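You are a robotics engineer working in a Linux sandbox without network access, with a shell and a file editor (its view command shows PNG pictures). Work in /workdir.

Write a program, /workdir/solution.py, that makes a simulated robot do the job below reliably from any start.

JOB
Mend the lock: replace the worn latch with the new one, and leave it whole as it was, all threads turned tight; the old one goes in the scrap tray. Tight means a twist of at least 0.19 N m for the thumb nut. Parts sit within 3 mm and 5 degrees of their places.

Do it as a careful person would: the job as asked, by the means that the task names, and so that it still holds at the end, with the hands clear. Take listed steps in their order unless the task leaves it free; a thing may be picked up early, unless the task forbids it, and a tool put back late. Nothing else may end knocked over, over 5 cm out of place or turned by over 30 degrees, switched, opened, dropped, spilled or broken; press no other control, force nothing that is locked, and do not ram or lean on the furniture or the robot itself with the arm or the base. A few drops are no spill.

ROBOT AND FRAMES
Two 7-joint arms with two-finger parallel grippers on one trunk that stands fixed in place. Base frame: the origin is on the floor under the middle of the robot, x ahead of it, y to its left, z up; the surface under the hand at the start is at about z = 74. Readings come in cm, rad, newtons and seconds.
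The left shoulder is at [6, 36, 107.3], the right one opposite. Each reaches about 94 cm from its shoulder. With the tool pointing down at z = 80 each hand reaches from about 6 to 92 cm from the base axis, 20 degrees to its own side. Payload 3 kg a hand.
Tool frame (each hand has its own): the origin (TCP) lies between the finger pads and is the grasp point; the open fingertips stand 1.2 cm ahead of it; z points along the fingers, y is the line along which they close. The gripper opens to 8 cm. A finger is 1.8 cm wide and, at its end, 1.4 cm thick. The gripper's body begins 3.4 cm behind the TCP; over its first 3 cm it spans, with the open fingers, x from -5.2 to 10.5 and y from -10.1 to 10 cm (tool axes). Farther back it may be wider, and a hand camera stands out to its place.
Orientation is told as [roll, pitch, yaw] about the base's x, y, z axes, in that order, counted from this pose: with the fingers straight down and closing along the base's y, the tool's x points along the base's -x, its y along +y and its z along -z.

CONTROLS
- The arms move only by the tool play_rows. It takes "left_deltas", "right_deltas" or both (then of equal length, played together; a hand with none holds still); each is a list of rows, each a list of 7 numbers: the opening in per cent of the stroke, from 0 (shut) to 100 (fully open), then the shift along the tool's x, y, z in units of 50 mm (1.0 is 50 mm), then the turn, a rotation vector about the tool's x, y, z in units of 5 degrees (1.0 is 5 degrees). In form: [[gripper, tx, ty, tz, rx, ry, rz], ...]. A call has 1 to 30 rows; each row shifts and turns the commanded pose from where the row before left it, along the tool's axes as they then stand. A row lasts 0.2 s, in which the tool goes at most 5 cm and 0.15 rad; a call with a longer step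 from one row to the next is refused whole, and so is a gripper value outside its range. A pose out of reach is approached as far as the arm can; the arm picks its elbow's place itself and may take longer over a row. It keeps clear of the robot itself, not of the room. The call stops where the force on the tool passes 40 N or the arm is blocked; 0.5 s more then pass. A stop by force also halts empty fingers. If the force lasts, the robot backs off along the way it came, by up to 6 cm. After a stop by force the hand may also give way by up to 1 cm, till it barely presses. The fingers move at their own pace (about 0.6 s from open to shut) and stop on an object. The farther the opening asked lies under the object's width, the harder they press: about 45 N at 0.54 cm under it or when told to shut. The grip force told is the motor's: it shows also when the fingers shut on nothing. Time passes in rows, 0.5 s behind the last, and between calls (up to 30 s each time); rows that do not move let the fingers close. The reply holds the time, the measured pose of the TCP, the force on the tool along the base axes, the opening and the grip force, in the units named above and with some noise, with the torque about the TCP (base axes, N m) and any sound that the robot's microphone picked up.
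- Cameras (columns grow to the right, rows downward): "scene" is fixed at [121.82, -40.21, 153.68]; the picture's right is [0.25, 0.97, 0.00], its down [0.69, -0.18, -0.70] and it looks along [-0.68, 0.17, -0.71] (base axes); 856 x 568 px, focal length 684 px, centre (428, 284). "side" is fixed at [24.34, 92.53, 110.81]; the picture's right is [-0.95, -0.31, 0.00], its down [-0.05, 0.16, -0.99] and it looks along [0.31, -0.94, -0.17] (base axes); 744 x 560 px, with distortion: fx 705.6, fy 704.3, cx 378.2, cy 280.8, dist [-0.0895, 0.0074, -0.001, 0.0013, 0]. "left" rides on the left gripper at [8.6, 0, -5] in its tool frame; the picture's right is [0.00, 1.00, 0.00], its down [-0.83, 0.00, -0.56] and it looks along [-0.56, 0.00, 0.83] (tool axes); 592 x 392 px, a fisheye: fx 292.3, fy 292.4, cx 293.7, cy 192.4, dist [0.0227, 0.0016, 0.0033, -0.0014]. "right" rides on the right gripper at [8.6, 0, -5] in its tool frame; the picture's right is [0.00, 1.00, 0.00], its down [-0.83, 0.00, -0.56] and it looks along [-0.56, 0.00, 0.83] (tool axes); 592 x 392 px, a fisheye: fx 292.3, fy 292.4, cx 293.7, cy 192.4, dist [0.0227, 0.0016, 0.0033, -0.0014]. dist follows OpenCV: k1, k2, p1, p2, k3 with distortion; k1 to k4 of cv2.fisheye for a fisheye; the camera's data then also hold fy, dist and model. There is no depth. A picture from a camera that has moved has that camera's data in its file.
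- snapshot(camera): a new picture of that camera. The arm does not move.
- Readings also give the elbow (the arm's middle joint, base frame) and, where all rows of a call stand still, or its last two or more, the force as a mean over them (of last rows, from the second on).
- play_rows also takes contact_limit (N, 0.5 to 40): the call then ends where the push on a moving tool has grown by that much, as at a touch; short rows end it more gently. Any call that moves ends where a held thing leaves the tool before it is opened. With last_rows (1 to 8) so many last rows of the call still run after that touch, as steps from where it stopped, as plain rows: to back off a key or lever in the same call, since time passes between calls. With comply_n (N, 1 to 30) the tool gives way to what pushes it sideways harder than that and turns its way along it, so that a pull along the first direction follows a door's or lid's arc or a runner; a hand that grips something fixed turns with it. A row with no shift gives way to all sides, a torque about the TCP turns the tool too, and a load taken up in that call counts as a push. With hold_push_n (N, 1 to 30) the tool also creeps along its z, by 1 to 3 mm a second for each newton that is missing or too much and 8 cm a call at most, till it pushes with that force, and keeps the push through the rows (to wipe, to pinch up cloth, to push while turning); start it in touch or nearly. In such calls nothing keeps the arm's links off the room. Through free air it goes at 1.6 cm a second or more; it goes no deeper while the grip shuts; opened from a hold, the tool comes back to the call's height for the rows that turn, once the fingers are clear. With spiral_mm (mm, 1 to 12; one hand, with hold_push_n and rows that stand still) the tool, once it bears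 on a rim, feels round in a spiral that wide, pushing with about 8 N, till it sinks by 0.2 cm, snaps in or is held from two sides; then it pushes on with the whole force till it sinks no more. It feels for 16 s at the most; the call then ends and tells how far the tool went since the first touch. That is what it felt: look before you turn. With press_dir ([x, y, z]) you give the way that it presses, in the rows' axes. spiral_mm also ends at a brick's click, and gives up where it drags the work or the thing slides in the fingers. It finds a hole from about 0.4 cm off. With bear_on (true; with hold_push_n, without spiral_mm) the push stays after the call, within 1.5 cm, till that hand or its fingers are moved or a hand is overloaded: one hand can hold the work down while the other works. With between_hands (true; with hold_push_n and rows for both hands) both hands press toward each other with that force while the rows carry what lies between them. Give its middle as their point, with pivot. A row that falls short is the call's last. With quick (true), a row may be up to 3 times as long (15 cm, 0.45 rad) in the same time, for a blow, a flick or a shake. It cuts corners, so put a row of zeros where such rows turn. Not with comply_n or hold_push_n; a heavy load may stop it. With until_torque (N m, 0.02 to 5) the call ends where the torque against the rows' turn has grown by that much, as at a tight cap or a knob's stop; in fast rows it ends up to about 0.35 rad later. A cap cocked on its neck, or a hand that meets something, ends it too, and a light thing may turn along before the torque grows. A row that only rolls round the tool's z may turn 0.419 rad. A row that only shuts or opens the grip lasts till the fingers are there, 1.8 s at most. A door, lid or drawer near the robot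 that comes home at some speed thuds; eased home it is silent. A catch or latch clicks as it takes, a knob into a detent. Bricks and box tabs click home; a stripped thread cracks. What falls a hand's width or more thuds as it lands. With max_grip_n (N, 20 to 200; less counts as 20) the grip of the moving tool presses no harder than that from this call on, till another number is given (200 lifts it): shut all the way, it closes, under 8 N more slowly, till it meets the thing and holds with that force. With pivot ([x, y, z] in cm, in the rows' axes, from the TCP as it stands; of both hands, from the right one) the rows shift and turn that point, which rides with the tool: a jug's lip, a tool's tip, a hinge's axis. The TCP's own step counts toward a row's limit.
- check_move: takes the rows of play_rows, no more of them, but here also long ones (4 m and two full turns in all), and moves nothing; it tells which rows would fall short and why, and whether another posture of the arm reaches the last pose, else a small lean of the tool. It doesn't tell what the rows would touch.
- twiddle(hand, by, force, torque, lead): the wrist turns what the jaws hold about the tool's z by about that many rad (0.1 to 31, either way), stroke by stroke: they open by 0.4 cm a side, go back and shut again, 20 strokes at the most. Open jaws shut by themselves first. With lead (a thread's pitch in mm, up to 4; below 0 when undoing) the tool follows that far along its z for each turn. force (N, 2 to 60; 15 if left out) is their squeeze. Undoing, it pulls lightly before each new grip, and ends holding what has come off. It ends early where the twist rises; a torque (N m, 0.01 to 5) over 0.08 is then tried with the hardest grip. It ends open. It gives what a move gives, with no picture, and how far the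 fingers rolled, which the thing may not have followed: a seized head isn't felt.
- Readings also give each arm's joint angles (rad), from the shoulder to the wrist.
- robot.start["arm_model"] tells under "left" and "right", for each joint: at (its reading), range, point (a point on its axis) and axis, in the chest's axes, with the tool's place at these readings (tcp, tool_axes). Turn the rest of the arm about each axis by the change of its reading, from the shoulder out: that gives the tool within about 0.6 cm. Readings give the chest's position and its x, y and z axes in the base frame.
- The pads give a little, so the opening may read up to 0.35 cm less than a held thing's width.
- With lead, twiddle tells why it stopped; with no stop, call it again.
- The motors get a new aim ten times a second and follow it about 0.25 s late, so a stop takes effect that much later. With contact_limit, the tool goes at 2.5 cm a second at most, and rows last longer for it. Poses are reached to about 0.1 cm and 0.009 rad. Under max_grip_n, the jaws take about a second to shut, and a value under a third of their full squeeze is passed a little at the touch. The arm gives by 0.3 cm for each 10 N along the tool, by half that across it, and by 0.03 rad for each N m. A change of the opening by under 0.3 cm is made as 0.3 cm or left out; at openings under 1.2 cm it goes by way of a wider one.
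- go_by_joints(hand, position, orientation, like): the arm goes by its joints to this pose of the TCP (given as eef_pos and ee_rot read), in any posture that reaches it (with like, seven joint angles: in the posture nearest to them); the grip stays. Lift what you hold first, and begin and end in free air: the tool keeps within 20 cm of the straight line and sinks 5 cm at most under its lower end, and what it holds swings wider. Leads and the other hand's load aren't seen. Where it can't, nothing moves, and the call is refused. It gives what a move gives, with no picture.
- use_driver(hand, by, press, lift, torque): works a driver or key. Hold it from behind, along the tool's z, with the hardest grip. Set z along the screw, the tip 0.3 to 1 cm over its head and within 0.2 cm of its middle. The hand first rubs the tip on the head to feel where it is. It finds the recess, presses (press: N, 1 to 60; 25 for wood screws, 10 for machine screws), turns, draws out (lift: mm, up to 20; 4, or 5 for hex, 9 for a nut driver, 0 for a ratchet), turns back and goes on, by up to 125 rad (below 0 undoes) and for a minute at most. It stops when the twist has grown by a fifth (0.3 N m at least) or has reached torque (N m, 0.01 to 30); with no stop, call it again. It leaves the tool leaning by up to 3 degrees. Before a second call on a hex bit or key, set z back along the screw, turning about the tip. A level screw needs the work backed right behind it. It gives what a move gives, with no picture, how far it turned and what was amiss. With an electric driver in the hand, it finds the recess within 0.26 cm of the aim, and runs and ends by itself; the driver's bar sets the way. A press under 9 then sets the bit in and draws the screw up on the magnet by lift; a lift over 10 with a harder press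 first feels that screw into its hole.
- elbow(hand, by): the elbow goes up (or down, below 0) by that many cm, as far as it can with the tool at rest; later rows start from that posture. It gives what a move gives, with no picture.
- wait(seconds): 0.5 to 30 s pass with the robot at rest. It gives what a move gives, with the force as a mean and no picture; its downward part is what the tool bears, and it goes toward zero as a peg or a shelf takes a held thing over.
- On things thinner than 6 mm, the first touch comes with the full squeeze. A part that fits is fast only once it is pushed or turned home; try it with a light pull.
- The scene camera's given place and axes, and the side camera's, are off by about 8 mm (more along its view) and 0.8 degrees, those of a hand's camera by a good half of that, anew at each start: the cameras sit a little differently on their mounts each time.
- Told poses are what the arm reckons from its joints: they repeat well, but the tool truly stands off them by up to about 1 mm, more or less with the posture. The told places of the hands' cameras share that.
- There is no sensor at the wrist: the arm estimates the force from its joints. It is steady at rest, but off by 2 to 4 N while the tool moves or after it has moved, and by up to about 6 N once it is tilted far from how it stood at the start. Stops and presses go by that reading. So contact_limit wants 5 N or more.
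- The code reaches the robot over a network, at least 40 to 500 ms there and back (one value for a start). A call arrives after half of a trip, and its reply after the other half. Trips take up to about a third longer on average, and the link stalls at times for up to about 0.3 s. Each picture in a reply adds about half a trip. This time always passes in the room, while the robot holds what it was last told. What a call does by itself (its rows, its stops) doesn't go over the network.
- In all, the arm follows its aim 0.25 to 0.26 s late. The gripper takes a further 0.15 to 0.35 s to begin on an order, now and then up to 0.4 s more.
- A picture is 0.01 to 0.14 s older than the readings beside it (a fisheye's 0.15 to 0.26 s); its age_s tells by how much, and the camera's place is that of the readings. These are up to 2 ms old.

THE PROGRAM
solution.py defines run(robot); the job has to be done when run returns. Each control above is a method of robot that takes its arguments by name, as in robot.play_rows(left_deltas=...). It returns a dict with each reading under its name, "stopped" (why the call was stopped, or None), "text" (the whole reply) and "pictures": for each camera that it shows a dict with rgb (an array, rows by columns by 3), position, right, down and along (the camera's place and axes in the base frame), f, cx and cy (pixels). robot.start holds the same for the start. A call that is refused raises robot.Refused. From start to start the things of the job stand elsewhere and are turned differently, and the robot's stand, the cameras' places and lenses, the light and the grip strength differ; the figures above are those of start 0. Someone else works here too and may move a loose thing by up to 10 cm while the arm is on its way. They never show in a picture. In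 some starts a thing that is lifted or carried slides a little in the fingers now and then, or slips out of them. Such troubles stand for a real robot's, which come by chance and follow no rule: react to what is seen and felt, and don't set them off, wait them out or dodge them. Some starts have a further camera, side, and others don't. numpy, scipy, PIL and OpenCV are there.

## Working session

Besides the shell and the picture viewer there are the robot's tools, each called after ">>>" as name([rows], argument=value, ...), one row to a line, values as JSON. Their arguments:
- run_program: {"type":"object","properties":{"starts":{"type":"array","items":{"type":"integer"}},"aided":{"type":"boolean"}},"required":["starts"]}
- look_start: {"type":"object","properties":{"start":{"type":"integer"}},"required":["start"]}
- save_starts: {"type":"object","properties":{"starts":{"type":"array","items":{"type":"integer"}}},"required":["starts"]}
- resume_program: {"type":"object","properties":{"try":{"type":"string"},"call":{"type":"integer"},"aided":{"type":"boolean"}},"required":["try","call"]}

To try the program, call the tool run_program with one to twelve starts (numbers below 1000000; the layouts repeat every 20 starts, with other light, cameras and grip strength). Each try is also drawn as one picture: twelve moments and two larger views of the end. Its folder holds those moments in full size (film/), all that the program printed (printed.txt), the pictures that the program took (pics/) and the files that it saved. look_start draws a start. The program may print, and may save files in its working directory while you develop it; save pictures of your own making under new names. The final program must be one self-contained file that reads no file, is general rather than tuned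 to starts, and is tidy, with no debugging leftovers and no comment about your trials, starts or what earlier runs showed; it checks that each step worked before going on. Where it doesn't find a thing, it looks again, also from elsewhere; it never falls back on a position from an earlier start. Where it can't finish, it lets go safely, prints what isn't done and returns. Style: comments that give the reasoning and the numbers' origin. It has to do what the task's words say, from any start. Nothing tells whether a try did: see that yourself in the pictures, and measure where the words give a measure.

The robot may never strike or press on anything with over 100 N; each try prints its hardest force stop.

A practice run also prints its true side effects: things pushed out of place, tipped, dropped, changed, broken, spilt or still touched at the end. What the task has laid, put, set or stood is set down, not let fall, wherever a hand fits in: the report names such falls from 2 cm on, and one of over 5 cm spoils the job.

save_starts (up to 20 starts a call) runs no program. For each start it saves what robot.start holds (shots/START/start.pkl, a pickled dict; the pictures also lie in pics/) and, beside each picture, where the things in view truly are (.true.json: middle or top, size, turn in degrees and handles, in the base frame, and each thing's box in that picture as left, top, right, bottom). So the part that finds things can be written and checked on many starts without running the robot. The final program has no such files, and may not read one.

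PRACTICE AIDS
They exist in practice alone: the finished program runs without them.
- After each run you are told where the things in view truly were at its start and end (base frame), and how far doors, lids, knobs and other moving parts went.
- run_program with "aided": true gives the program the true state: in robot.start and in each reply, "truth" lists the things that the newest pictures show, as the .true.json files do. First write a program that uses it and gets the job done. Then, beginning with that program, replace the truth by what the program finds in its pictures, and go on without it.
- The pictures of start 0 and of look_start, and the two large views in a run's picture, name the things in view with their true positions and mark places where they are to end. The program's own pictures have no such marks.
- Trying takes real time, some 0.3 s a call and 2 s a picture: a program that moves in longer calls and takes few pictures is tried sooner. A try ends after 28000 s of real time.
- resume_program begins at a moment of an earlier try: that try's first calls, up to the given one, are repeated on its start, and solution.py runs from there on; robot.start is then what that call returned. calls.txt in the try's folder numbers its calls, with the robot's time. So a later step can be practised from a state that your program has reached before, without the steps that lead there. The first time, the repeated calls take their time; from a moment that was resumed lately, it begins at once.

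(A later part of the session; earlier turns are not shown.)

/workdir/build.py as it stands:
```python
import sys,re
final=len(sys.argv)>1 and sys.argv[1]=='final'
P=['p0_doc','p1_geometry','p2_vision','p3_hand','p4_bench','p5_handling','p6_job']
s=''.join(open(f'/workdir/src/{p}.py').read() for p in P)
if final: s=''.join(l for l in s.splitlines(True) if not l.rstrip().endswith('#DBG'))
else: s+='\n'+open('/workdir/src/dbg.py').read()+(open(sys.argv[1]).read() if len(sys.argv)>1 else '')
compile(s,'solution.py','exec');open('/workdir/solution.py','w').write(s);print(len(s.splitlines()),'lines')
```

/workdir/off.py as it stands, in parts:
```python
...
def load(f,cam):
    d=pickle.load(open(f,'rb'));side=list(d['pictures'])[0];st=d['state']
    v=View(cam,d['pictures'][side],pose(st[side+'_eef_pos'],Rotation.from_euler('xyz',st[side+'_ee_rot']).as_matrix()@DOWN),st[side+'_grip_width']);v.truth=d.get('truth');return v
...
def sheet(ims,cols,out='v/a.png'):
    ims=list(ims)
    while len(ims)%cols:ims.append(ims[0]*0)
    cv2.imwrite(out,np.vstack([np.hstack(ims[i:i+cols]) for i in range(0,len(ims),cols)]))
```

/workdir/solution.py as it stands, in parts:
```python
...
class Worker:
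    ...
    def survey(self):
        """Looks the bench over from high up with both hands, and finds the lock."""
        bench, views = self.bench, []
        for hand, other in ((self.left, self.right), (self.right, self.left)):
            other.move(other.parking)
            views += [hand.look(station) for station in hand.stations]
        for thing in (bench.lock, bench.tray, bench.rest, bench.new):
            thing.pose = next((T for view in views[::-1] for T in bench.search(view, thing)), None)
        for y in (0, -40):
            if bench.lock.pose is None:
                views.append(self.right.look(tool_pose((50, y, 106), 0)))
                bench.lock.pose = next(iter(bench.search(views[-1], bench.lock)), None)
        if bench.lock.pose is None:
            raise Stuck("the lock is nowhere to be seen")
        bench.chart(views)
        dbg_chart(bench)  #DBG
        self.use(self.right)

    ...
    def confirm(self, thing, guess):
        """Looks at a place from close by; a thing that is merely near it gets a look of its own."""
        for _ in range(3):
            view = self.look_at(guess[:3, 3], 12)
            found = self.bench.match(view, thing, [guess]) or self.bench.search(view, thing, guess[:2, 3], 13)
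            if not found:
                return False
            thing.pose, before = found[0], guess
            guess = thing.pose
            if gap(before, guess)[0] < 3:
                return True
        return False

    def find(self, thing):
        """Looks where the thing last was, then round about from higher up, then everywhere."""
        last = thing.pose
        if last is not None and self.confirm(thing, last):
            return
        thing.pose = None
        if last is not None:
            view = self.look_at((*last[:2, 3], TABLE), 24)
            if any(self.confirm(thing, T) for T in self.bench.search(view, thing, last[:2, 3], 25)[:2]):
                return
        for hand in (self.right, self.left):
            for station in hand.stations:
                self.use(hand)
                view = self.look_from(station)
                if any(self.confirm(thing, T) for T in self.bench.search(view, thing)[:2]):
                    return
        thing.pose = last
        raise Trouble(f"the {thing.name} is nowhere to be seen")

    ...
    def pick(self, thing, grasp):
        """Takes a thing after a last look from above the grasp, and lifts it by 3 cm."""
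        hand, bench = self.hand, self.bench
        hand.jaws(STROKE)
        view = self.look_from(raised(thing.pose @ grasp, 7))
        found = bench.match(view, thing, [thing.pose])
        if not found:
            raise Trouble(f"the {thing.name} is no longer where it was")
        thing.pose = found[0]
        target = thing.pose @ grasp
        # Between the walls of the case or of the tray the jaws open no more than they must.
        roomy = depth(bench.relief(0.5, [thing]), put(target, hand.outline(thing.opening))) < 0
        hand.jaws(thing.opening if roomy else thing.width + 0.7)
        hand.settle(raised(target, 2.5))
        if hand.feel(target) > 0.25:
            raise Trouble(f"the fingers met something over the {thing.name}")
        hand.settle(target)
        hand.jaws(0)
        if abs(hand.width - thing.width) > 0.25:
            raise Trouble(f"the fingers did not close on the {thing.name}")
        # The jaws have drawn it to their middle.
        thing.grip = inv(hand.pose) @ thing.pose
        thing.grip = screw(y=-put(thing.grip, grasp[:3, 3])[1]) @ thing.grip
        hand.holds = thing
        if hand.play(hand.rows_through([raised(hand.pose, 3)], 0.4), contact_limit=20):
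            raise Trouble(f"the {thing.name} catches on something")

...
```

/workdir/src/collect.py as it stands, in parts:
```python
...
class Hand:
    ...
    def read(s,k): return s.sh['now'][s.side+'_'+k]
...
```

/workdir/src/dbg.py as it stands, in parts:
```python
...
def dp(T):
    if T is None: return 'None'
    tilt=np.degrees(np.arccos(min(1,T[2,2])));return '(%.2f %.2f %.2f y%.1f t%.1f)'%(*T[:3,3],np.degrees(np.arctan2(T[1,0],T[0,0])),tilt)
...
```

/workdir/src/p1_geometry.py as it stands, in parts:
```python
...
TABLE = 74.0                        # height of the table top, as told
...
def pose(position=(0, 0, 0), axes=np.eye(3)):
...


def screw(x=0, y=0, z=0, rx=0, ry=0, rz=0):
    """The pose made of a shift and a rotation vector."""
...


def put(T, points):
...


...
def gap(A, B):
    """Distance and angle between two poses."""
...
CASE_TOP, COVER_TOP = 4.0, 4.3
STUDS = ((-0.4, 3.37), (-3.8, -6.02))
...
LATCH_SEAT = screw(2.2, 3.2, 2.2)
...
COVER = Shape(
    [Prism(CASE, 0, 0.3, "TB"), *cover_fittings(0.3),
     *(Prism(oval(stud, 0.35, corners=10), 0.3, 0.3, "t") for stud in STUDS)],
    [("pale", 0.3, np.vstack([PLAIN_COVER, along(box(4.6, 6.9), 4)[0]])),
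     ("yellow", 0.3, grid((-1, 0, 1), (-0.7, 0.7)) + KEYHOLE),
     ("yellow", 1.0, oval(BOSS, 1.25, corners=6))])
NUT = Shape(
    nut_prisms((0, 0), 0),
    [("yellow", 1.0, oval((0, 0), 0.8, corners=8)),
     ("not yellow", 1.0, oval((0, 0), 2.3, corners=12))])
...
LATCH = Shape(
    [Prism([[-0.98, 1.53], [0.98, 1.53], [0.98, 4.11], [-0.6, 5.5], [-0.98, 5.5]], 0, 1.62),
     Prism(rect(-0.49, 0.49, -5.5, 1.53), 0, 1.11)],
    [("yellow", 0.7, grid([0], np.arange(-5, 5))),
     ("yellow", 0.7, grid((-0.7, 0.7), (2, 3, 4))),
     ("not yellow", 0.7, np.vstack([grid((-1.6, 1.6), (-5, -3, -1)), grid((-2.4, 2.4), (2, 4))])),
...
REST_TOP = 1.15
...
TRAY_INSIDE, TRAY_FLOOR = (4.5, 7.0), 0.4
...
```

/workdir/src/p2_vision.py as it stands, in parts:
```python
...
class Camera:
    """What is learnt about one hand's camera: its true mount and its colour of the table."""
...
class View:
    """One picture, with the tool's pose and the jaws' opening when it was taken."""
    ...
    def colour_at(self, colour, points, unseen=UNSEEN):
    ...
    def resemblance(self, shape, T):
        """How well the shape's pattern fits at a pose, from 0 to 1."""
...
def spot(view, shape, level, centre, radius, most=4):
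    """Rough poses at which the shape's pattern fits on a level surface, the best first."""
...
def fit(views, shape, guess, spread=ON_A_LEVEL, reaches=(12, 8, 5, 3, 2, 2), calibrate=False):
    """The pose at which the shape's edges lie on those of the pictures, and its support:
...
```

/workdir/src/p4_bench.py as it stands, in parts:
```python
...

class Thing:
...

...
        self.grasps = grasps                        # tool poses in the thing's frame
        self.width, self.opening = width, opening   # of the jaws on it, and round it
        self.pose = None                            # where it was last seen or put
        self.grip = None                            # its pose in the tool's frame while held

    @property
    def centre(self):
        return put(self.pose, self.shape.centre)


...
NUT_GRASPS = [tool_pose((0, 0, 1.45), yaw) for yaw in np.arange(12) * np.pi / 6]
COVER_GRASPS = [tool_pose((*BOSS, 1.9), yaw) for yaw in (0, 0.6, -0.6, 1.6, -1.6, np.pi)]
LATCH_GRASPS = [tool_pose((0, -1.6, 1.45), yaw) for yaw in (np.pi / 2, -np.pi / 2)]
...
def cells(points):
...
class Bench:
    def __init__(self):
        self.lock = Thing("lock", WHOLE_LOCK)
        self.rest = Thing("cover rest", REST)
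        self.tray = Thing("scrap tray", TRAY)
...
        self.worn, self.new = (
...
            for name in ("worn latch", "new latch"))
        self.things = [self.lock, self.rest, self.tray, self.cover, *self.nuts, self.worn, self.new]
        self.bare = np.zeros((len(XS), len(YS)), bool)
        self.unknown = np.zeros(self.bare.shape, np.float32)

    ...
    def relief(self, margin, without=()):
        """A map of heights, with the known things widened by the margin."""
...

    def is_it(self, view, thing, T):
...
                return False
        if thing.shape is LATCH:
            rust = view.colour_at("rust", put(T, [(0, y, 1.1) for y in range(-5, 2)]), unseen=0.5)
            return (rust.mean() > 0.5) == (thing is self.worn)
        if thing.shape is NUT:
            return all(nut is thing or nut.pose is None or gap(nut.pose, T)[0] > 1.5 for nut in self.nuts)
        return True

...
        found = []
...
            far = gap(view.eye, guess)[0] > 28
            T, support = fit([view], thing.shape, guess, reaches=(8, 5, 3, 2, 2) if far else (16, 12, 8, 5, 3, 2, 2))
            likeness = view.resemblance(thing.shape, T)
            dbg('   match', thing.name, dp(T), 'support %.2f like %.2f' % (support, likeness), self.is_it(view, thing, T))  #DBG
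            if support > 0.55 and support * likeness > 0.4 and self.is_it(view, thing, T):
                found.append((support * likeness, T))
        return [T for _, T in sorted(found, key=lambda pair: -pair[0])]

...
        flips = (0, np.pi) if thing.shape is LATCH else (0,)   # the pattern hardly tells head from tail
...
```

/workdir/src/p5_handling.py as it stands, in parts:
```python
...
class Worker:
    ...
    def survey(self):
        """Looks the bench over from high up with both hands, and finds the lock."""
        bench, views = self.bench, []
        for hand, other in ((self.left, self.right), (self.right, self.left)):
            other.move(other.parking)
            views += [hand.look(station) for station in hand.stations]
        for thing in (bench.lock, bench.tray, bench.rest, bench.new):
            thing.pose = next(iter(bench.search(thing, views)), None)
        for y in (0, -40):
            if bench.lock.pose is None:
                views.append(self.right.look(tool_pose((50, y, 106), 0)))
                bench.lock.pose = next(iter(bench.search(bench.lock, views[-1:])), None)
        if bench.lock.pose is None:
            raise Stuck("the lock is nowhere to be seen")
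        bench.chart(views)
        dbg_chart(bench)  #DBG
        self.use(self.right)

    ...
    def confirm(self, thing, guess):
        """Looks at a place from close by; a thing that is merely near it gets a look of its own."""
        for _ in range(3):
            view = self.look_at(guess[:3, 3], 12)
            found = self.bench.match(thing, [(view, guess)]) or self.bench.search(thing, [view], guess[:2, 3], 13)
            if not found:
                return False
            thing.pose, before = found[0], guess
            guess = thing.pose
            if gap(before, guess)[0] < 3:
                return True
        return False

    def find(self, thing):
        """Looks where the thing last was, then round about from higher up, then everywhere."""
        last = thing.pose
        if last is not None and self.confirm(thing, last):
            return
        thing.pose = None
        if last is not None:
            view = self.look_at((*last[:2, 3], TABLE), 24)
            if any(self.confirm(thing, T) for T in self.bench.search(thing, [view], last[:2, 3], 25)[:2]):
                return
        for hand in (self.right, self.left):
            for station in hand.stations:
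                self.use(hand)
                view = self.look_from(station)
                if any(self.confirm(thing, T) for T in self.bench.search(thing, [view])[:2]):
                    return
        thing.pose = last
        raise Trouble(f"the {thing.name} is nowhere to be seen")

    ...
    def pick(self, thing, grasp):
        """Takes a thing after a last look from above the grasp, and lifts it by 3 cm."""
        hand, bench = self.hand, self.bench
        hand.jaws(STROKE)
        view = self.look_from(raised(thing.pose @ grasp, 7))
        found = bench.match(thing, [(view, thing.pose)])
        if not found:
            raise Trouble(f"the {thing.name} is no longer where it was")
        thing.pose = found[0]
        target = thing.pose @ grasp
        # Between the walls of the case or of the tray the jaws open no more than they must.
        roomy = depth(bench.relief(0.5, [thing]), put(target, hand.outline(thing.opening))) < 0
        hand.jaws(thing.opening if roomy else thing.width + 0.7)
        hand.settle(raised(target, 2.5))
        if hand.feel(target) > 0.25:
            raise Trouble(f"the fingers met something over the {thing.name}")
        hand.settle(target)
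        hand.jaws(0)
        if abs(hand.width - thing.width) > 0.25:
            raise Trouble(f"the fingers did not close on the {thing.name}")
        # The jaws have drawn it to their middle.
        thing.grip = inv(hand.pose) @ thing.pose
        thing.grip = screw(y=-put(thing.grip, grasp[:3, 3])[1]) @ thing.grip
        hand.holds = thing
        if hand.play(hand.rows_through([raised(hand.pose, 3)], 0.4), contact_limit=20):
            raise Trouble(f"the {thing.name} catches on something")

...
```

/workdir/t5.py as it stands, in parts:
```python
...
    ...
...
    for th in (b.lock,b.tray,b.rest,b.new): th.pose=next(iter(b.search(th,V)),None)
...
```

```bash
        goals = [bench.tray.pose @ screw(x, 0, TRAY_FLOOR, rz=yaw + flip) for flip in (0, np.pi)
                 for x, yaw in ((0, 0), (0, 0.25), (0, -0.25), (0.7, 0), (-0.7, 0))]
        self.fetch(worn, goals, [self.right, self.left], worn.grasps, lean=0.3)
        self.set_down(goals, lean=0.3, on=bench.tray)

    def insert(self, place, clear, offsets):
        """Lowers the held thing to its place in the lock, from a height at which it is clear of
        all that it has to pass. If it stops early, tries again a little to the side."""
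        hand, thing = self.hand, self.hand.holds
        for offset in offsets:
            view = self.look_from(raised(self.bench.lock.pose @ place @ inv(thing.grip), clear + 1))
            target = self.lock_in(view) @ offset @ place @ inv(thing.grip)
            hand.settle(raised(target, clear))
            height = hand.feel(raised(target, -0.4)) - 0.4
            dbg('insert', thing.name, offset[:3, 3], 'height', height)  #DBG
            if height < 0.2:
                return
            hand.move(raised(hand.pose, clear + 1 - height), step=0.5)
        raise Trouble(f"the {thing.name} does not go into its place")

    def fit_new_latch(self):
        bench, new = self.bench, self.bench.new
        self.use(self.right)
        self.find(new)
        seat = bench.lock.pose @ LATCH_SEAT
        if self.lies_at(new, seat):
            return True
        # With the camera toward the tail, the tail and its guides are in the picture.
        self.fetch(new, [seat], [self.right], new.grasps[:1])
        self.insert(LATCH_SEAT, 2.2, [screw(x, y) for y in (0.1, 0.2) for x in (0, 0.06, -0.06)])
        self.release(new.width + 0.7)

    def put_cover_on(self):
        bench, cover = self.bench, self.bench.cover
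        self.use(self.right)
        self.find(cover)
        if self.lies_at(cover, bench.lock.pose @ screw(z=CASE_TOP)):
            bench.lock.shape = CLOSED_LOCK
            return True
        self.fetch(cover, [bench.lock.pose @ screw(z=CASE_TOP)], [self.right], cover.grasps)
        self.insert(screw(z=CASE_TOP), 1.9, spiral(0.08))
        self.release(cover.opening)

    # -- the whole --

    def look_over(self):
        self.survey()
        bench, lock = self.bench, self.bench.lock.pose
        bench.cover.pose, bench.worn.pose = lock @ screw(z=CASE_TOP), lock @ LATCH_SEAT
        for k, nut in enumerate(bench.nuts):
            nut.pose = self.nut_seat(lock, k)
        self.on_stud = [True, True]
        return True

    def persist(self, step, *arguments):
        for _ in range(10):
            try:
                if step(*arguments):
                    return
            except Trouble as trouble:
                print(f"Trouble: {trouble}.")
                dbg('TROUBLE', trouble)  #DBG
                self.let_go()
        raise Stuck("ten attempts failed")

    def do(self):
        steps = [("find the lock", self.look_over),
                 ("take the first thumb nut off", self.take_nut_off, 0),
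                 ("take the second thumb nut off", self.take_nut_off, 1),
                 ("take the cover off", self.take_cover_off),
                 ("put the worn latch in the scrap tray", self.scrap_worn_latch),
                 ("fit the new latch", self.fit_new_latch),
                 ("put the cover on", self.put_cover_on),
                 ("screw the first thumb nut on", self.screw_nut_on, 0),
                 ("screw the second thumb nut on", self.screw_nut_on, 1)]
        try:
            while steps:
                dbg('STEP', steps[0][0])  #DBG
                self.persist(*steps[0][1:])
                steps.pop(0)
            print("The lock is mended.")
        except (Stuck, Trouble) as reason:
            print(f"Stopped: {reason}. Not done: {'; '.join(step[0] for step in steps)}.")
        self.travel(self.hand.parking)


def run(robot):
    Job(robot).do()
E
cat >> src/dbg.py <<'E'
def dbg_chart(b):
    r=b.relief(0.5);im=np.dstack([b.bare*120,np.clip((r-TABLE)*40,0,255),b.unknown*8]).astype(np.uint8)
    cv2.imwrite('chart.png',cv2.resize(im[::-1,::-1],None,fx=2,fy=2,interpolation=cv2.INTER_NEAREST))
    dbg('chart',*[t.name+dp(t.pose) for t in b.things])
_run=run
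def run(robot):
    try:_run(robot)
    except Exception:
        dbg(_tb.format_exc());print(_tb.format_exc()[-700:])
E
sed -i "s/'change', inv(thing.grip) @ inv(view.tool) @ found,/'change', dd(inv(view.tool) @ found @ inv(thing.grip)),/" src/p5_handling.py
cat >> src/dbg.py <<'E'
def dd(D): return '[%.2f %.2f %.2f | %.1f %.1f %.1f]'%(*D[:3,3],*np.degrees(Rotation.from_matrix(D[:3,:3]).as_rotvec()))
E
python3 build.py
cat > t5.py <<'E'
from off import *
exec(open('src/p3_hand.py').read()+open('src/p4_bench.py').read()+open('src/dbg.py').read().split('_run=run')[0])
dbg=lambda *a:None
ims=[]
for s in (0,1,3,4,6,7,10,11,13,14,18,19):
    D=f'runs/013_start{s}/';cams={h:Camera() for h in 'lr'};t=time.time()
    V=[load(D+f'{h}_o{i}.pkl',cams[h]) for h in 'lr' for i in (1,2)];b=Bench()
    for th in (b.lock,b.tray,b.rest,b.new): th.pose=next((T for v in V[::-1] for T in b.search(v,th)),None)
    b.chart(V);print(s,*[dp(th.pose) for th in (b.lock,b.tray,b.rest,b.new)],round(time.time()-t,1))
    r=b.relief(0.5);im=np.dstack([b.bare*120,np.clip((r-TABLE)*40,0,255)*(b.unknown==0),b.unknown*8]).astype(np.uint8)
    for p in cells(b.free_places(b.worn,b.lock.pose[:3,3])): im[p[0],p[1]]=255
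    ims.append(cv2.resize(im[::-1,::-1],None,fx=1.4,fy=1.4))
sheet(ims,4)
E
python3 t5.py
```

```text
1312 lines
0 (63.27 -21.45 74.01 y-0.7 t0.0) (85.72 -8.92 74.01 y169.6 t0.0) (65.33 -45.81 74.00 y179.2 t0.0) (65.38 -39.37 76.20 y-90.9 t0.0) 3.2
1 (58.59 -11.23 74.01 y-0.1 t0.0) (70.46 11.24 74.00 y168.0 t0.0) (61.41 -36.03 74.00 y-0.3 t0.0) (60.96 -40.14 76.20 y-90.6 t0.0) 2.1
3 (63.68 -5.79 74.01 y-0.5 t0.0) (85.59 13.26 74.00 y1.1 t0.0) (65.74 -29.97 74.00 y179.8 t0.0) (56.99 18.49 74.00 y-179.5 t0.0) 3.2
4 (59.00 -11.19 74.01 y-0.3 t0.0) (70.28 12.32 74.01 y24.7 t0.0) (61.68 -36.18 74.00 y-0.6 t0.0) (61.18 -40.34 76.20 y-91.3 t0.0) 2.0
6 (64.44 -11.49 73.97 y-0.3 t0.0) (65.75 16.24 74.00 y90.0 t0.0) (67.25 -35.97 74.00 y-0.5 t0.0) (66.96 -41.34 74.00 y90.3 t0.0) 2.1
7 (63.23 -15.38 74.01 y-0.0 t0.0) (66.36 10.33 74.00 y162.2 t0.0) (66.18 -40.21 74.01 y0.1 t0.1) (65.73 -45.33 74.40 y-90.2 t0.0) 2.1
10 (58.39 -5.97 73.99 y-0.3 t0.0) (71.90 18.22 74.00 y155.7 t0.0) (61.26 -30.43 74.00 y-0.3 t0.0) (51.59 22.19 74.00 y112.2 t0.0) 3.4
11 (63.79 -5.92 73.98 y-0.6 t0.0) (77.20 14.98 74.00 y-10.9 t0.0) (66.89 -30.07 74.00 y-0.1 t0.0) (54.44 16.81 74.00 y120.8 t0.0) 3.3
13 (59.06 -11.63 74.01 y0.1 t0.0) (58.64 17.50 74.00 y19.1 t0.0) (61.87 -35.07 74.00 y-0.1 t0.0) (61.41 -40.45 74.00 y-90.9 t0.0) 3.3
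14 (68.61 -12.27 74.00 y-0.1 t0.0) (75.17 22.07 74.00 y31.2 t0.0) (71.83 -34.98 74.00 y-0.0 t0.0) (71.35 -40.17 74.40 y-90.2 t0.0) 3.3
18 (58.63 -11.68 74.01 y0.3 t0.0) (60.86 24.51 74.00 y65.1 t0.0) (61.79 -36.24 74.00 y0.3 t0.0) (61.35 -40.27 76.20 y-90.1 t0.0) 2.1
19 (58.77 -11.40 74.01 y0.1 t0.0) (70.55 15.82 74.00 y33.1 t0.0) (62.10 -36.42 74.00 y-0.9 t0.0) (61.23 -40.50 76.20 y90.4 t0.0) 2.5
```

View /workdir/v/a.png

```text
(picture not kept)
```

```bash
cd /workdir && cat > ed.py <<'E'
g,v,h,b,w,j=['/workdir/src/'+n+'.py' for n in ('p1_geometry','p2_vision','p3_hand','p4_bench','p5_handling','p6_job')]
def sub(f,a,b):
    s=open(f).read();assert s.count(a)==1,(f,a,s.count(a));open(f,'w').write(s.replace(a,b))
def between(f,a,z,new):
    s=open(f).read();assert s.count(a)==1,(f,a,s.count(a));i=s.index(a);k=s.index(z,i+1) if z else len(s);open(f,'w').write(s[:i]+new+s[k:])
E
python3 - <<'E'
from ed import *
between(b,'class Thing:','        self.grasps = grasps','''class Thing:
    """Something on the bench. `perches` are the things, with heights, on which it may lie."""

    def __init__(self, name, shape, perches=(), grasps=(), width=None, opening=None):
        self.name, self.shape, self.perches = name, shape, perches
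''')
between(b,'        self.cover = Thing(','        self.things =','''        self.cover = Thing("cover", COVER, [(self.rest, REST_TOP), (self.lock, CASE_TOP)], COVER_GRASPS, 2.88, 4.8)
        self.nuts = [Thing("thumb nut", NUT, [(self.lock, COVER_TOP)], NUT_GRASPS, 2.5, 4.0) for _ in STUDS]
        self.worn, self.new = (
            Thing(name, LATCH, [(self.tray, TRAY_FLOOR), (self.lock, LATCH_SEAT[2, 3])], LATCH_GRASPS, 0.95, 2.6)
            for name in ("worn latch", "new latch"))
''')
between(b,'    def is_it(',None,'''    def is_it(self, view, thing, T):
        """Tells a thing from its lookalikes: the rails of the rest, the lock's brass, its twin."""
        if thing.perches and T[2, 3] < TABLE + 0.2:
            others = [other for other in self.things if other not in (self.lock, self.rest)]
            if self.relief(0.5, others)[tuple(cells(put(T, thing.shape.centre)))] > TABLE:
                return False
        if thing.shape is LATCH:
            rust = view.colour_at("rust", put(T, [(0, y, 1.1) for y in range(-5, 2)]), unseen=0.5)
            return (rust.mean() > 0.5) == (thing is self.worn)
        if thing.shape is NUT:
            return all(nut is thing or nut.pose is None or gap(nut.pose, T)[0] > 1.5 for nut in self.nuts)
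        return True

    def match(self, thing, guesses):
        """Fits (view, pose) guesses; gives the poses that edges and colours bear out, the best first."""
        found = []
        for view, guess in guesses:
            far = gap(view.eye, guess)[0] > 28
            T, support = fit([view], thing.shape, guess, reaches=(8, 5, 3, 2, 2) if far else (16, 12, 8, 5, 3, 2, 2))
            likeness = view.resemblance(thing.shape, T)
            dbg('   match', thing.name, dp(T), 'support %.2f like %.2f' % (support, likeness), self.is_it(view, thing, T))  #DBG
            if support > 0.55 and support * likeness > 0.4 and self.is_it(view, thing, T):
                found.append((support * likeness, T))
        return [T for _, T in sorted(found, key=lambda pair: -pair[0])]

    def search(self, thing, views, centre=(60, 0), radius=45):
        """Poses at which the views show the thing, the likeliest first."""
        areas = [(TABLE, centre, radius, 6)]
        areas += [(TABLE + z, host.pose[:2, 3], 8, 2) for host, z in thing.perches if host.pose is not None]
        flips = (0, np.pi) if thing.shape is LATCH else (0,)   # the pattern hardly tells head from tail
        return self.match(thing, [(view, T @ screw(rz=flip)) for view in views for area in areas
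                                  for T, _ in spot(view, thing.shape, *area) for flip in flips])
''')
sub(w,"next((T for view in views[::-1] for T in bench.search(view, thing)), None)","next(iter(bench.search(thing, views)), None)")
sub(w,"bench.search(views[-1], bench.lock)","bench.search(bench.lock, views[-1:])")
sub(w,"self.bench.match(view, thing, [guess]) or self.bench.search(view, thing, guess[:2, 3], 13)","self.bench.match(thing, [(view, guess)]) or self.bench.search(thing, [view], guess[:2, 3], 13)")
sub(w,"self.bench.search(view, thing, last[:2, 3], 25)","self.bench.search(thing, [view], last[:2, 3], 25)")
sub(w,"self.bench.search(view, thing)[:2]","self.bench.search(thing, [view])[:2]")
sub(w,"bench.match(view, thing, [thing.pose])","bench.match(thing, [(view, thing.pose)])")
sub('t5.py',"next((T for v in V[::-1] for T in b.search(v,th)),None)","next(iter(b.search(th,V)),None)")
E
python3 t5.py && python3 build.py
cat > lg.sh <<'E'
#!/bin/bash
# short view of a run's log: lg.sh runs/NNN_startS [pattern]
grep -v '^ *[0-9.]*   #' $1/log.txt | grep -v 'match.*False' | grep -E "${2:-.}" | cut -c1-${3:-170}
E
chmod +x lg.sh
```

```text
0 (62.91 -21.26 73.98 y-0.9 t0.0) (85.72 -8.92 74.01 y169.6 t0.0) (65.33 -45.81 74.00 y179.2 t0.0) (51.73 -5.39 74.00 y133.7 t0.0) 6.3
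1 (58.44 -11.01 74.01 y-0.0 t0.0) (70.24 11.37 74.01 y168.1 t0.0) (61.51 -35.59 74.00 y0.1 t0.0) (45.46 6.95 74.00 y-108.1 t0.0) 5.7
3 (63.68 -5.79 74.01 y-0.5 t0.0) (86.91 13.24 74.00 y0.6 t0.0) (66.49 -30.67 74.00 y-0.7 t0.0) (56.75 19.07 74.00 y-179.3 t0.0) 5.7
4 (59.68 -10.84 73.99 y-0.2 t0.0) (70.28 12.32 74.01 y24.7 t0.0) (62.14 -35.18 74.00 y-0.1 t0.0) (42.99 9.82 74.00 y-113.6 t0.0) 5.7
6 (64.44 -11.49 73.97 y-0.3 t0.0) (65.08 16.93 73.99 y90.2 t0.0) (67.25 -35.97 74.00 y-0.5 t0.0) (48.25 -5.14 74.00 y20.5 t0.0) 5.9
7 (63.23 -15.38 74.01 y-0.0 t0.0) (67.23 9.62 74.00 y163.7 t0.0) (66.18 -40.21 74.01 y0.1 t0.1) (46.24 -0.59 74.00 y68.8 t0.0) 5.9
10 (58.41 -6.18 73.98 y-0.3 t0.0) (72.05 19.07 74.00 y156.6 t0.0) (61.26 -30.43 74.00 y-0.3 t0.0) (51.68 22.34 74.00 y112.6 t0.0) 5.8
11 (63.32 -5.17 73.98 y-0.2 t0.0) (77.15 16.10 74.00 y169.2 t0.0) (65.91 -29.26 74.00 y-179.4 t0.0) (54.44 16.81 74.00 y120.8 t0.0) 5.9
13 (59.06 -11.63 74.01 y0.1 t0.0) (58.81 17.68 74.00 y19.1 t0.0) (62.69 -36.96 74.00 y0.2 t0.0) (39.82 -4.75 74.00 y-38.1 t0.0) 5.9
14 (68.61 -12.27 74.00 y-0.1 t0.0) (75.17 22.07 74.00 y31.2 t0.0) (71.83 -34.98 74.00 y-0.0 t0.0) (46.37 5.52 74.00 y71.9 t0.0) 6.1
18 (58.63 -11.68 74.01 y0.3 t0.0) (61.62 24.55 74.01 y65.7 t0.0) (61.76 -36.27 74.00 y-0.3 t0.0) (35.95 1.34 74.00 y-107.9 t0.0) 5.9
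19 (58.65 -10.49 73.98 y-0.2 t0.0) (70.93 16.63 74.00 y32.2 t0.0) (61.37 -34.76 73.99 y179.8 t0.1) (37.61 7.47 74.00 y-97.3 t0.0) 6.1
1318 lines
```

>>> run_program(starts=[1], aided=true)

```text
start 1: the program ran to its end; ended at 883 s after 457 calls; force stops 0; side effects: none; picture: runs/014_start1/film.png
truly, at the start (base frame, cm): new latch middle [45.8, 7.0, 74.8], turned 163.0 degrees; lock cover middle [59.0, -11.0, 79.0], turned -90.0 degrees; thumb nut middle [58.6, -7.6, 79.2], turned -90.0 degrees; thumb nut middle [55.2, -17.0, 79.2], turned -90.0 degrees; worn latch middle [61.2, -7.8, 77.0], turned -90.0 degrees; lock scrap top [70.8, 11.3, 74.4], turned -102.0 degrees; scrap tray middle [70.8, 11.3, 75.5], turned -102.0 degrees; cover rest middle [62.0, -35.5, 74.6], turned -90.0 degrees; leaflet middle [90.9, -25.2, 87.3], turned -106.0 degrees
truly, at the end (base frame, cm): new latch middle [45.8, 7.0, 74.8], turned 163.0 degrees; lock cover middle [62.1, -35.5, 76.2], turned -90.0 degrees; thumb nut middle [44.1, -12.9, 74.9], turned -122.0 degrees; thumb nut middle [41.0, -21.9, 74.9], turned 165.0 degrees; worn latch middle [61.2, -7.8, 77.0], turned -90.0 degrees; lock scrap top [70.8, 11.3, 74.4], turned -102.0 degrees; oat flaker middle [56.0, -87.2, 101.8], turned 0.0 degrees; cover rest middle [62.0, -35.5, 74.6], turned -90.0 degrees
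Trouble: the worn latch is nowhere to be seen.
Trouble: the worn latch is nowhere to be seen.
Trouble: the worn latch is nowhere to be seen.
Trouble: the worn latch is nowhere to be seen.
Trouble: the worn latch is nowhere to be seen.
Trouble: the worn latch is nowhere to be seen.
Trouble: the worn latch is nowhere to be seen.
Trouble: the worn latch is nowhere to be seen.
Trouble: the worn latch is nowhere to be seen.
Trouble: the worn latch is nowhere to be seen.
Stopped: ten attempts failed. Not done: put the worn latch in the scrap tray; fit the new latch; put the cover on; screw the first thumb nut on; screw the second thumb nut on.
```

```bash
cd /workdir && grep -v '^ *[0-9.]*   #' runs/014_start1/log.txt | head -52 | cut -c1-200; grep -n LOOK runs/014_start1/log.txt | sed -n 15,24p | cut -c1-60
cat >> off.py <<'E'
def look(d,k):
    D=pickle.load(open(f'{d}/look{k:03d}.pk','rb'));cam=Camera();cam.mount=D['mount'];cam.table_colour=D['table']
    v=View(cam,{**D['pic'],'rgb':cv2.imdecode(D['pic']['rgb'],1)},D['tool'],D['width']);v.truth=D['truth'];return v
def shown(v,t=''):
    im=(np.sqrt(v.picture['rgb'][:,:,::-1]/255)*255).astype(np.uint8).copy();cv2.putText(im,str(t),(5,20),0,.6,(0,255,0),2);return im
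def classes(v):
    c=v.colours;return np.uint8(np.dstack([c['table']*.4+c['pale'],c['yellow']+c['pale'],c['yellow']+c['red']+c['pale']]).clip(0,1)*255)
E
cat > sh.py <<'E'
from off import *
import glob
ims=[]
for a in sys.argv[2:]:
    d,ks=a.split(':');d=glob.glob('runs/'+d.replace('/','*_start'))[0]
    for k in ks.split(','): ims.append(shown(look(d,int(k)),d[5:]+' '+k))
sheet(ims,int(sys.argv[1]))
E
python3 sh.py 3 014/1:9,10,11,15,16,17,18,19,21
```

```text
   0.0 STEP find the lock
  15.2    match lock (58.63 -10.94 74.00 y0.0 t0.0) support 0.92 like 0.56 True
  15.2    match lock (58.41 -11.01 74.01 y0.0 t0.0) support 0.93 like 0.70 True
  15.2    match lock (58.84 -11.40 74.01 y-0.4 t0.0) support 0.92 like 0.49 True
  15.2    match lock (58.58 -11.24 74.01 y-0.2 t0.0) support 0.80 like 0.75 True
  15.2    match scrap tray (70.36 11.55 74.00 y167.5 t0.0) support 0.91 like 0.92 True
  15.2    match scrap tray (78.51 44.90 74.00 y-95.3 t0.0) support 0.06 like 0.50 True
  15.2    match scrap tray (78.35 -8.99 74.00 y90.2 t0.0) support 0.00 like 0.51 True
  15.2    match scrap tray (68.75 6.09 74.00 y148.5 t0.0) support 0.19 like 0.43 True
  15.2    match scrap tray (90.79 -35.71 74.00 y178.2 t0.0) support 0.26 like 0.39 True
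  15.2    match scrap tray (92.49 -42.10 74.00 y-143.6 t0.0) support 0.67 like 0.32 True
  15.2    match scrap tray (70.22 11.35 74.01 y168.0 t0.0) support 0.87 like 1.00 True
  15.2    match scrap tray (103.82 45.19 74.00 y-90.1 t0.0) support 0.92 like 0.45 True
  15.2    match scrap tray (102.09 -10.42 74.00 y-149.1 t0.0) support 0.24 like 0.46 True
  15.2    match scrap tray (71.47 17.09 74.00 y166.8 t0.0) support 0.32 like 0.46 True
  15.2    match scrap tray (68.80 4.52 74.00 y169.0 t0.0) support 0.32 like 0.46 True
  15.2    match scrap tray (45.81 -5.54 74.00 y-12.0 t0.0) support 0.00 like 0.44 True
  15.2    match scrap tray (70.86 11.15 74.00 y167.5 t0.0) support 0.94 like 0.54 True
  15.2    match scrap tray (78.34 -44.81 74.00 y91.1 t0.0) support 0.11 like 0.51 True
  15.2    match scrap tray (89.77 33.58 74.00 y-180.0 t0.0) support 0.00 like 0.46 True
  15.2    match scrap tray (91.85 39.46 74.00 y144.0 t0.0) support 0.00 like 0.46 True
  15.2    match scrap tray (21.58 5.54 74.00 y12.0 t0.0) support 0.00 like 0.44 True
  15.2    match scrap tray (21.92 -41.88 74.00 y-12.0 t0.0) support 0.00 like 0.45 True
  15.2    match scrap tray (70.44 11.21 74.00 y167.8 t0.0) support 0.81 like 0.88 True
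  15.2    match scrap tray (103.74 8.25 74.00 y-92.1 t0.0) support 0.27 like 0.50 True
  15.2    match scrap tray (102.57 -44.99 74.00 y91.9 t0.0) support 0.29 like 0.51 True
  15.2    match scrap tray (68.99 4.59 74.00 y167.4 t0.0) support 0.30 like 0.46 True
  15.2    match scrap tray (72.09 16.54 74.00 y166.0 t0.0) support 0.27 like 0.44 True
  15.2    match scrap tray (45.81 -41.54 74.00 y-12.0 t0.0) support 0.00 like 0.44 True
  15.2    match cover rest (61.50 -35.55 74.00 y0.3 t0.0) support 0.96 like 0.83 True
  15.2    match cover rest (61.59 -35.67 74.00 y-179.4 t0.0) support 0.97 like 0.41 True
  15.2    match cover rest (52.28 -1.01 74.00 y43.6 t0.0) support 0.26 like 0.42 True
  15.2    match cover rest (61.67 -36.17 74.00 y-0.5 t0.0) support 0.77 like 0.95 True
  15.2    match cover rest (61.40 -36.06 74.00 y-0.2 t0.0) support 0.73 like 1.00 True
  15.2    match cover rest (56.00 -31.02 74.00 y-90.4 t0.0) support 0.31 like 0.39 True
  15.2    match new latch (45.27 7.18 74.00 y-106.8 t0.0) support 0.87 like 1.00 True
  15.2    match new latch (45.11 7.25 74.00 y78.4 t0.0) support 0.53 like 0.31 True
  15.2    match new latch (61.79 -30.03 74.00 y89.4 t0.0) support 0.73 like 0.99 False
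  15.2    match new latch (61.17 -30.04 74.00 y-87.5 t0.0) support 0.71 like 0.86 False
  15.2    match new latch (61.78 -41.03 74.00 y92.0 t0.0) support 0.71 like 0.78 False
  15.2    match new latch (61.17 -40.81 74.00 y-86.2 t0.0) support 0.73 like 0.88 False
  15.2    match new latch (55.79 -21.59 74.00 y-100.1 t0.0) support 0.31 like 0.68 False
  15.2    match new latch (55.55 -21.47 74.00 y71.0 t0.0) support 0.36 like 0.46 False
  15.2    match new latch (83.79 -41.18 74.00 y164.6 t0.0) support 0.72 like 0.70 False
  15.2    match new latch (83.57 -41.37 74.00 y-13.4 t0.0) support 0.52 like 0.45 False
  15.2    match new latch (60.63 -16.13 74.00 y-135.7 t0.0) support 0.43 like 0.55 False
  15.2    match new latch (60.38 -15.86 74.00 y50.2 t0.0) support 0.49 like 0.37 False
  15.2    match new latch (59.36 -14.02 76.20 y-137.6 t0.0) support 0.40 like 0.57 True
  15.2    match new latch (58.83 -13.62 76.20 y45.9 t0.0) support 0.45 like 0.37 True
  15.2    match new latch (53.74 -19.20 76.20 y-99.1 t0.0) support 0.35 like 0.58 False
  15.2    match new latch (54.02 -19.03 76.20 y69.6 t0.0) support 0.38 like 0.40 True
  15.2    match new latch (86.73 -33.01 74.00 y18.9 t0.0) support 0.43 like 0.46 False
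332: 370.2   #224 LOOK 14 new l[45.8, 7.0, 74.8] y253.0 t0 l
336: 374.0   #226 LOOK 15 new l[45.8, 7.0, 74.8] y253.0 t0 l
339: 378.1   #228 LOOK 16 new l[45.8, 7.0, 74.8] y253.0 t0 l
344: 383.1   #231 LOOK 17 new l[45.8, 7.0, 74.8] y253.0 t0 l
359: 403.4   #245 LOOK 18 new l[45.8, 7.0, 74.8] y253.0 t0 l
369: 417.9   #253 LOOK 19 new l[45.8, 7.0, 74.8] y253.0 t0 l
373: 423.4   #255 LOOK 20 new l[45.8, 7.0, 74.8] y253.0 t0 l
376: 427.4   #257 LOOK 21 new l[45.8, 7.0, 74.8] y253.0 t0 l
395: 430.9   #259 LOOK 22 new l[45.8, 7.0, 74.8] y253.0 t0 l
413: 434.9   #261 LOOK 23 new l[45.8, 7.0, 74.8] y253.0 t0 l
```

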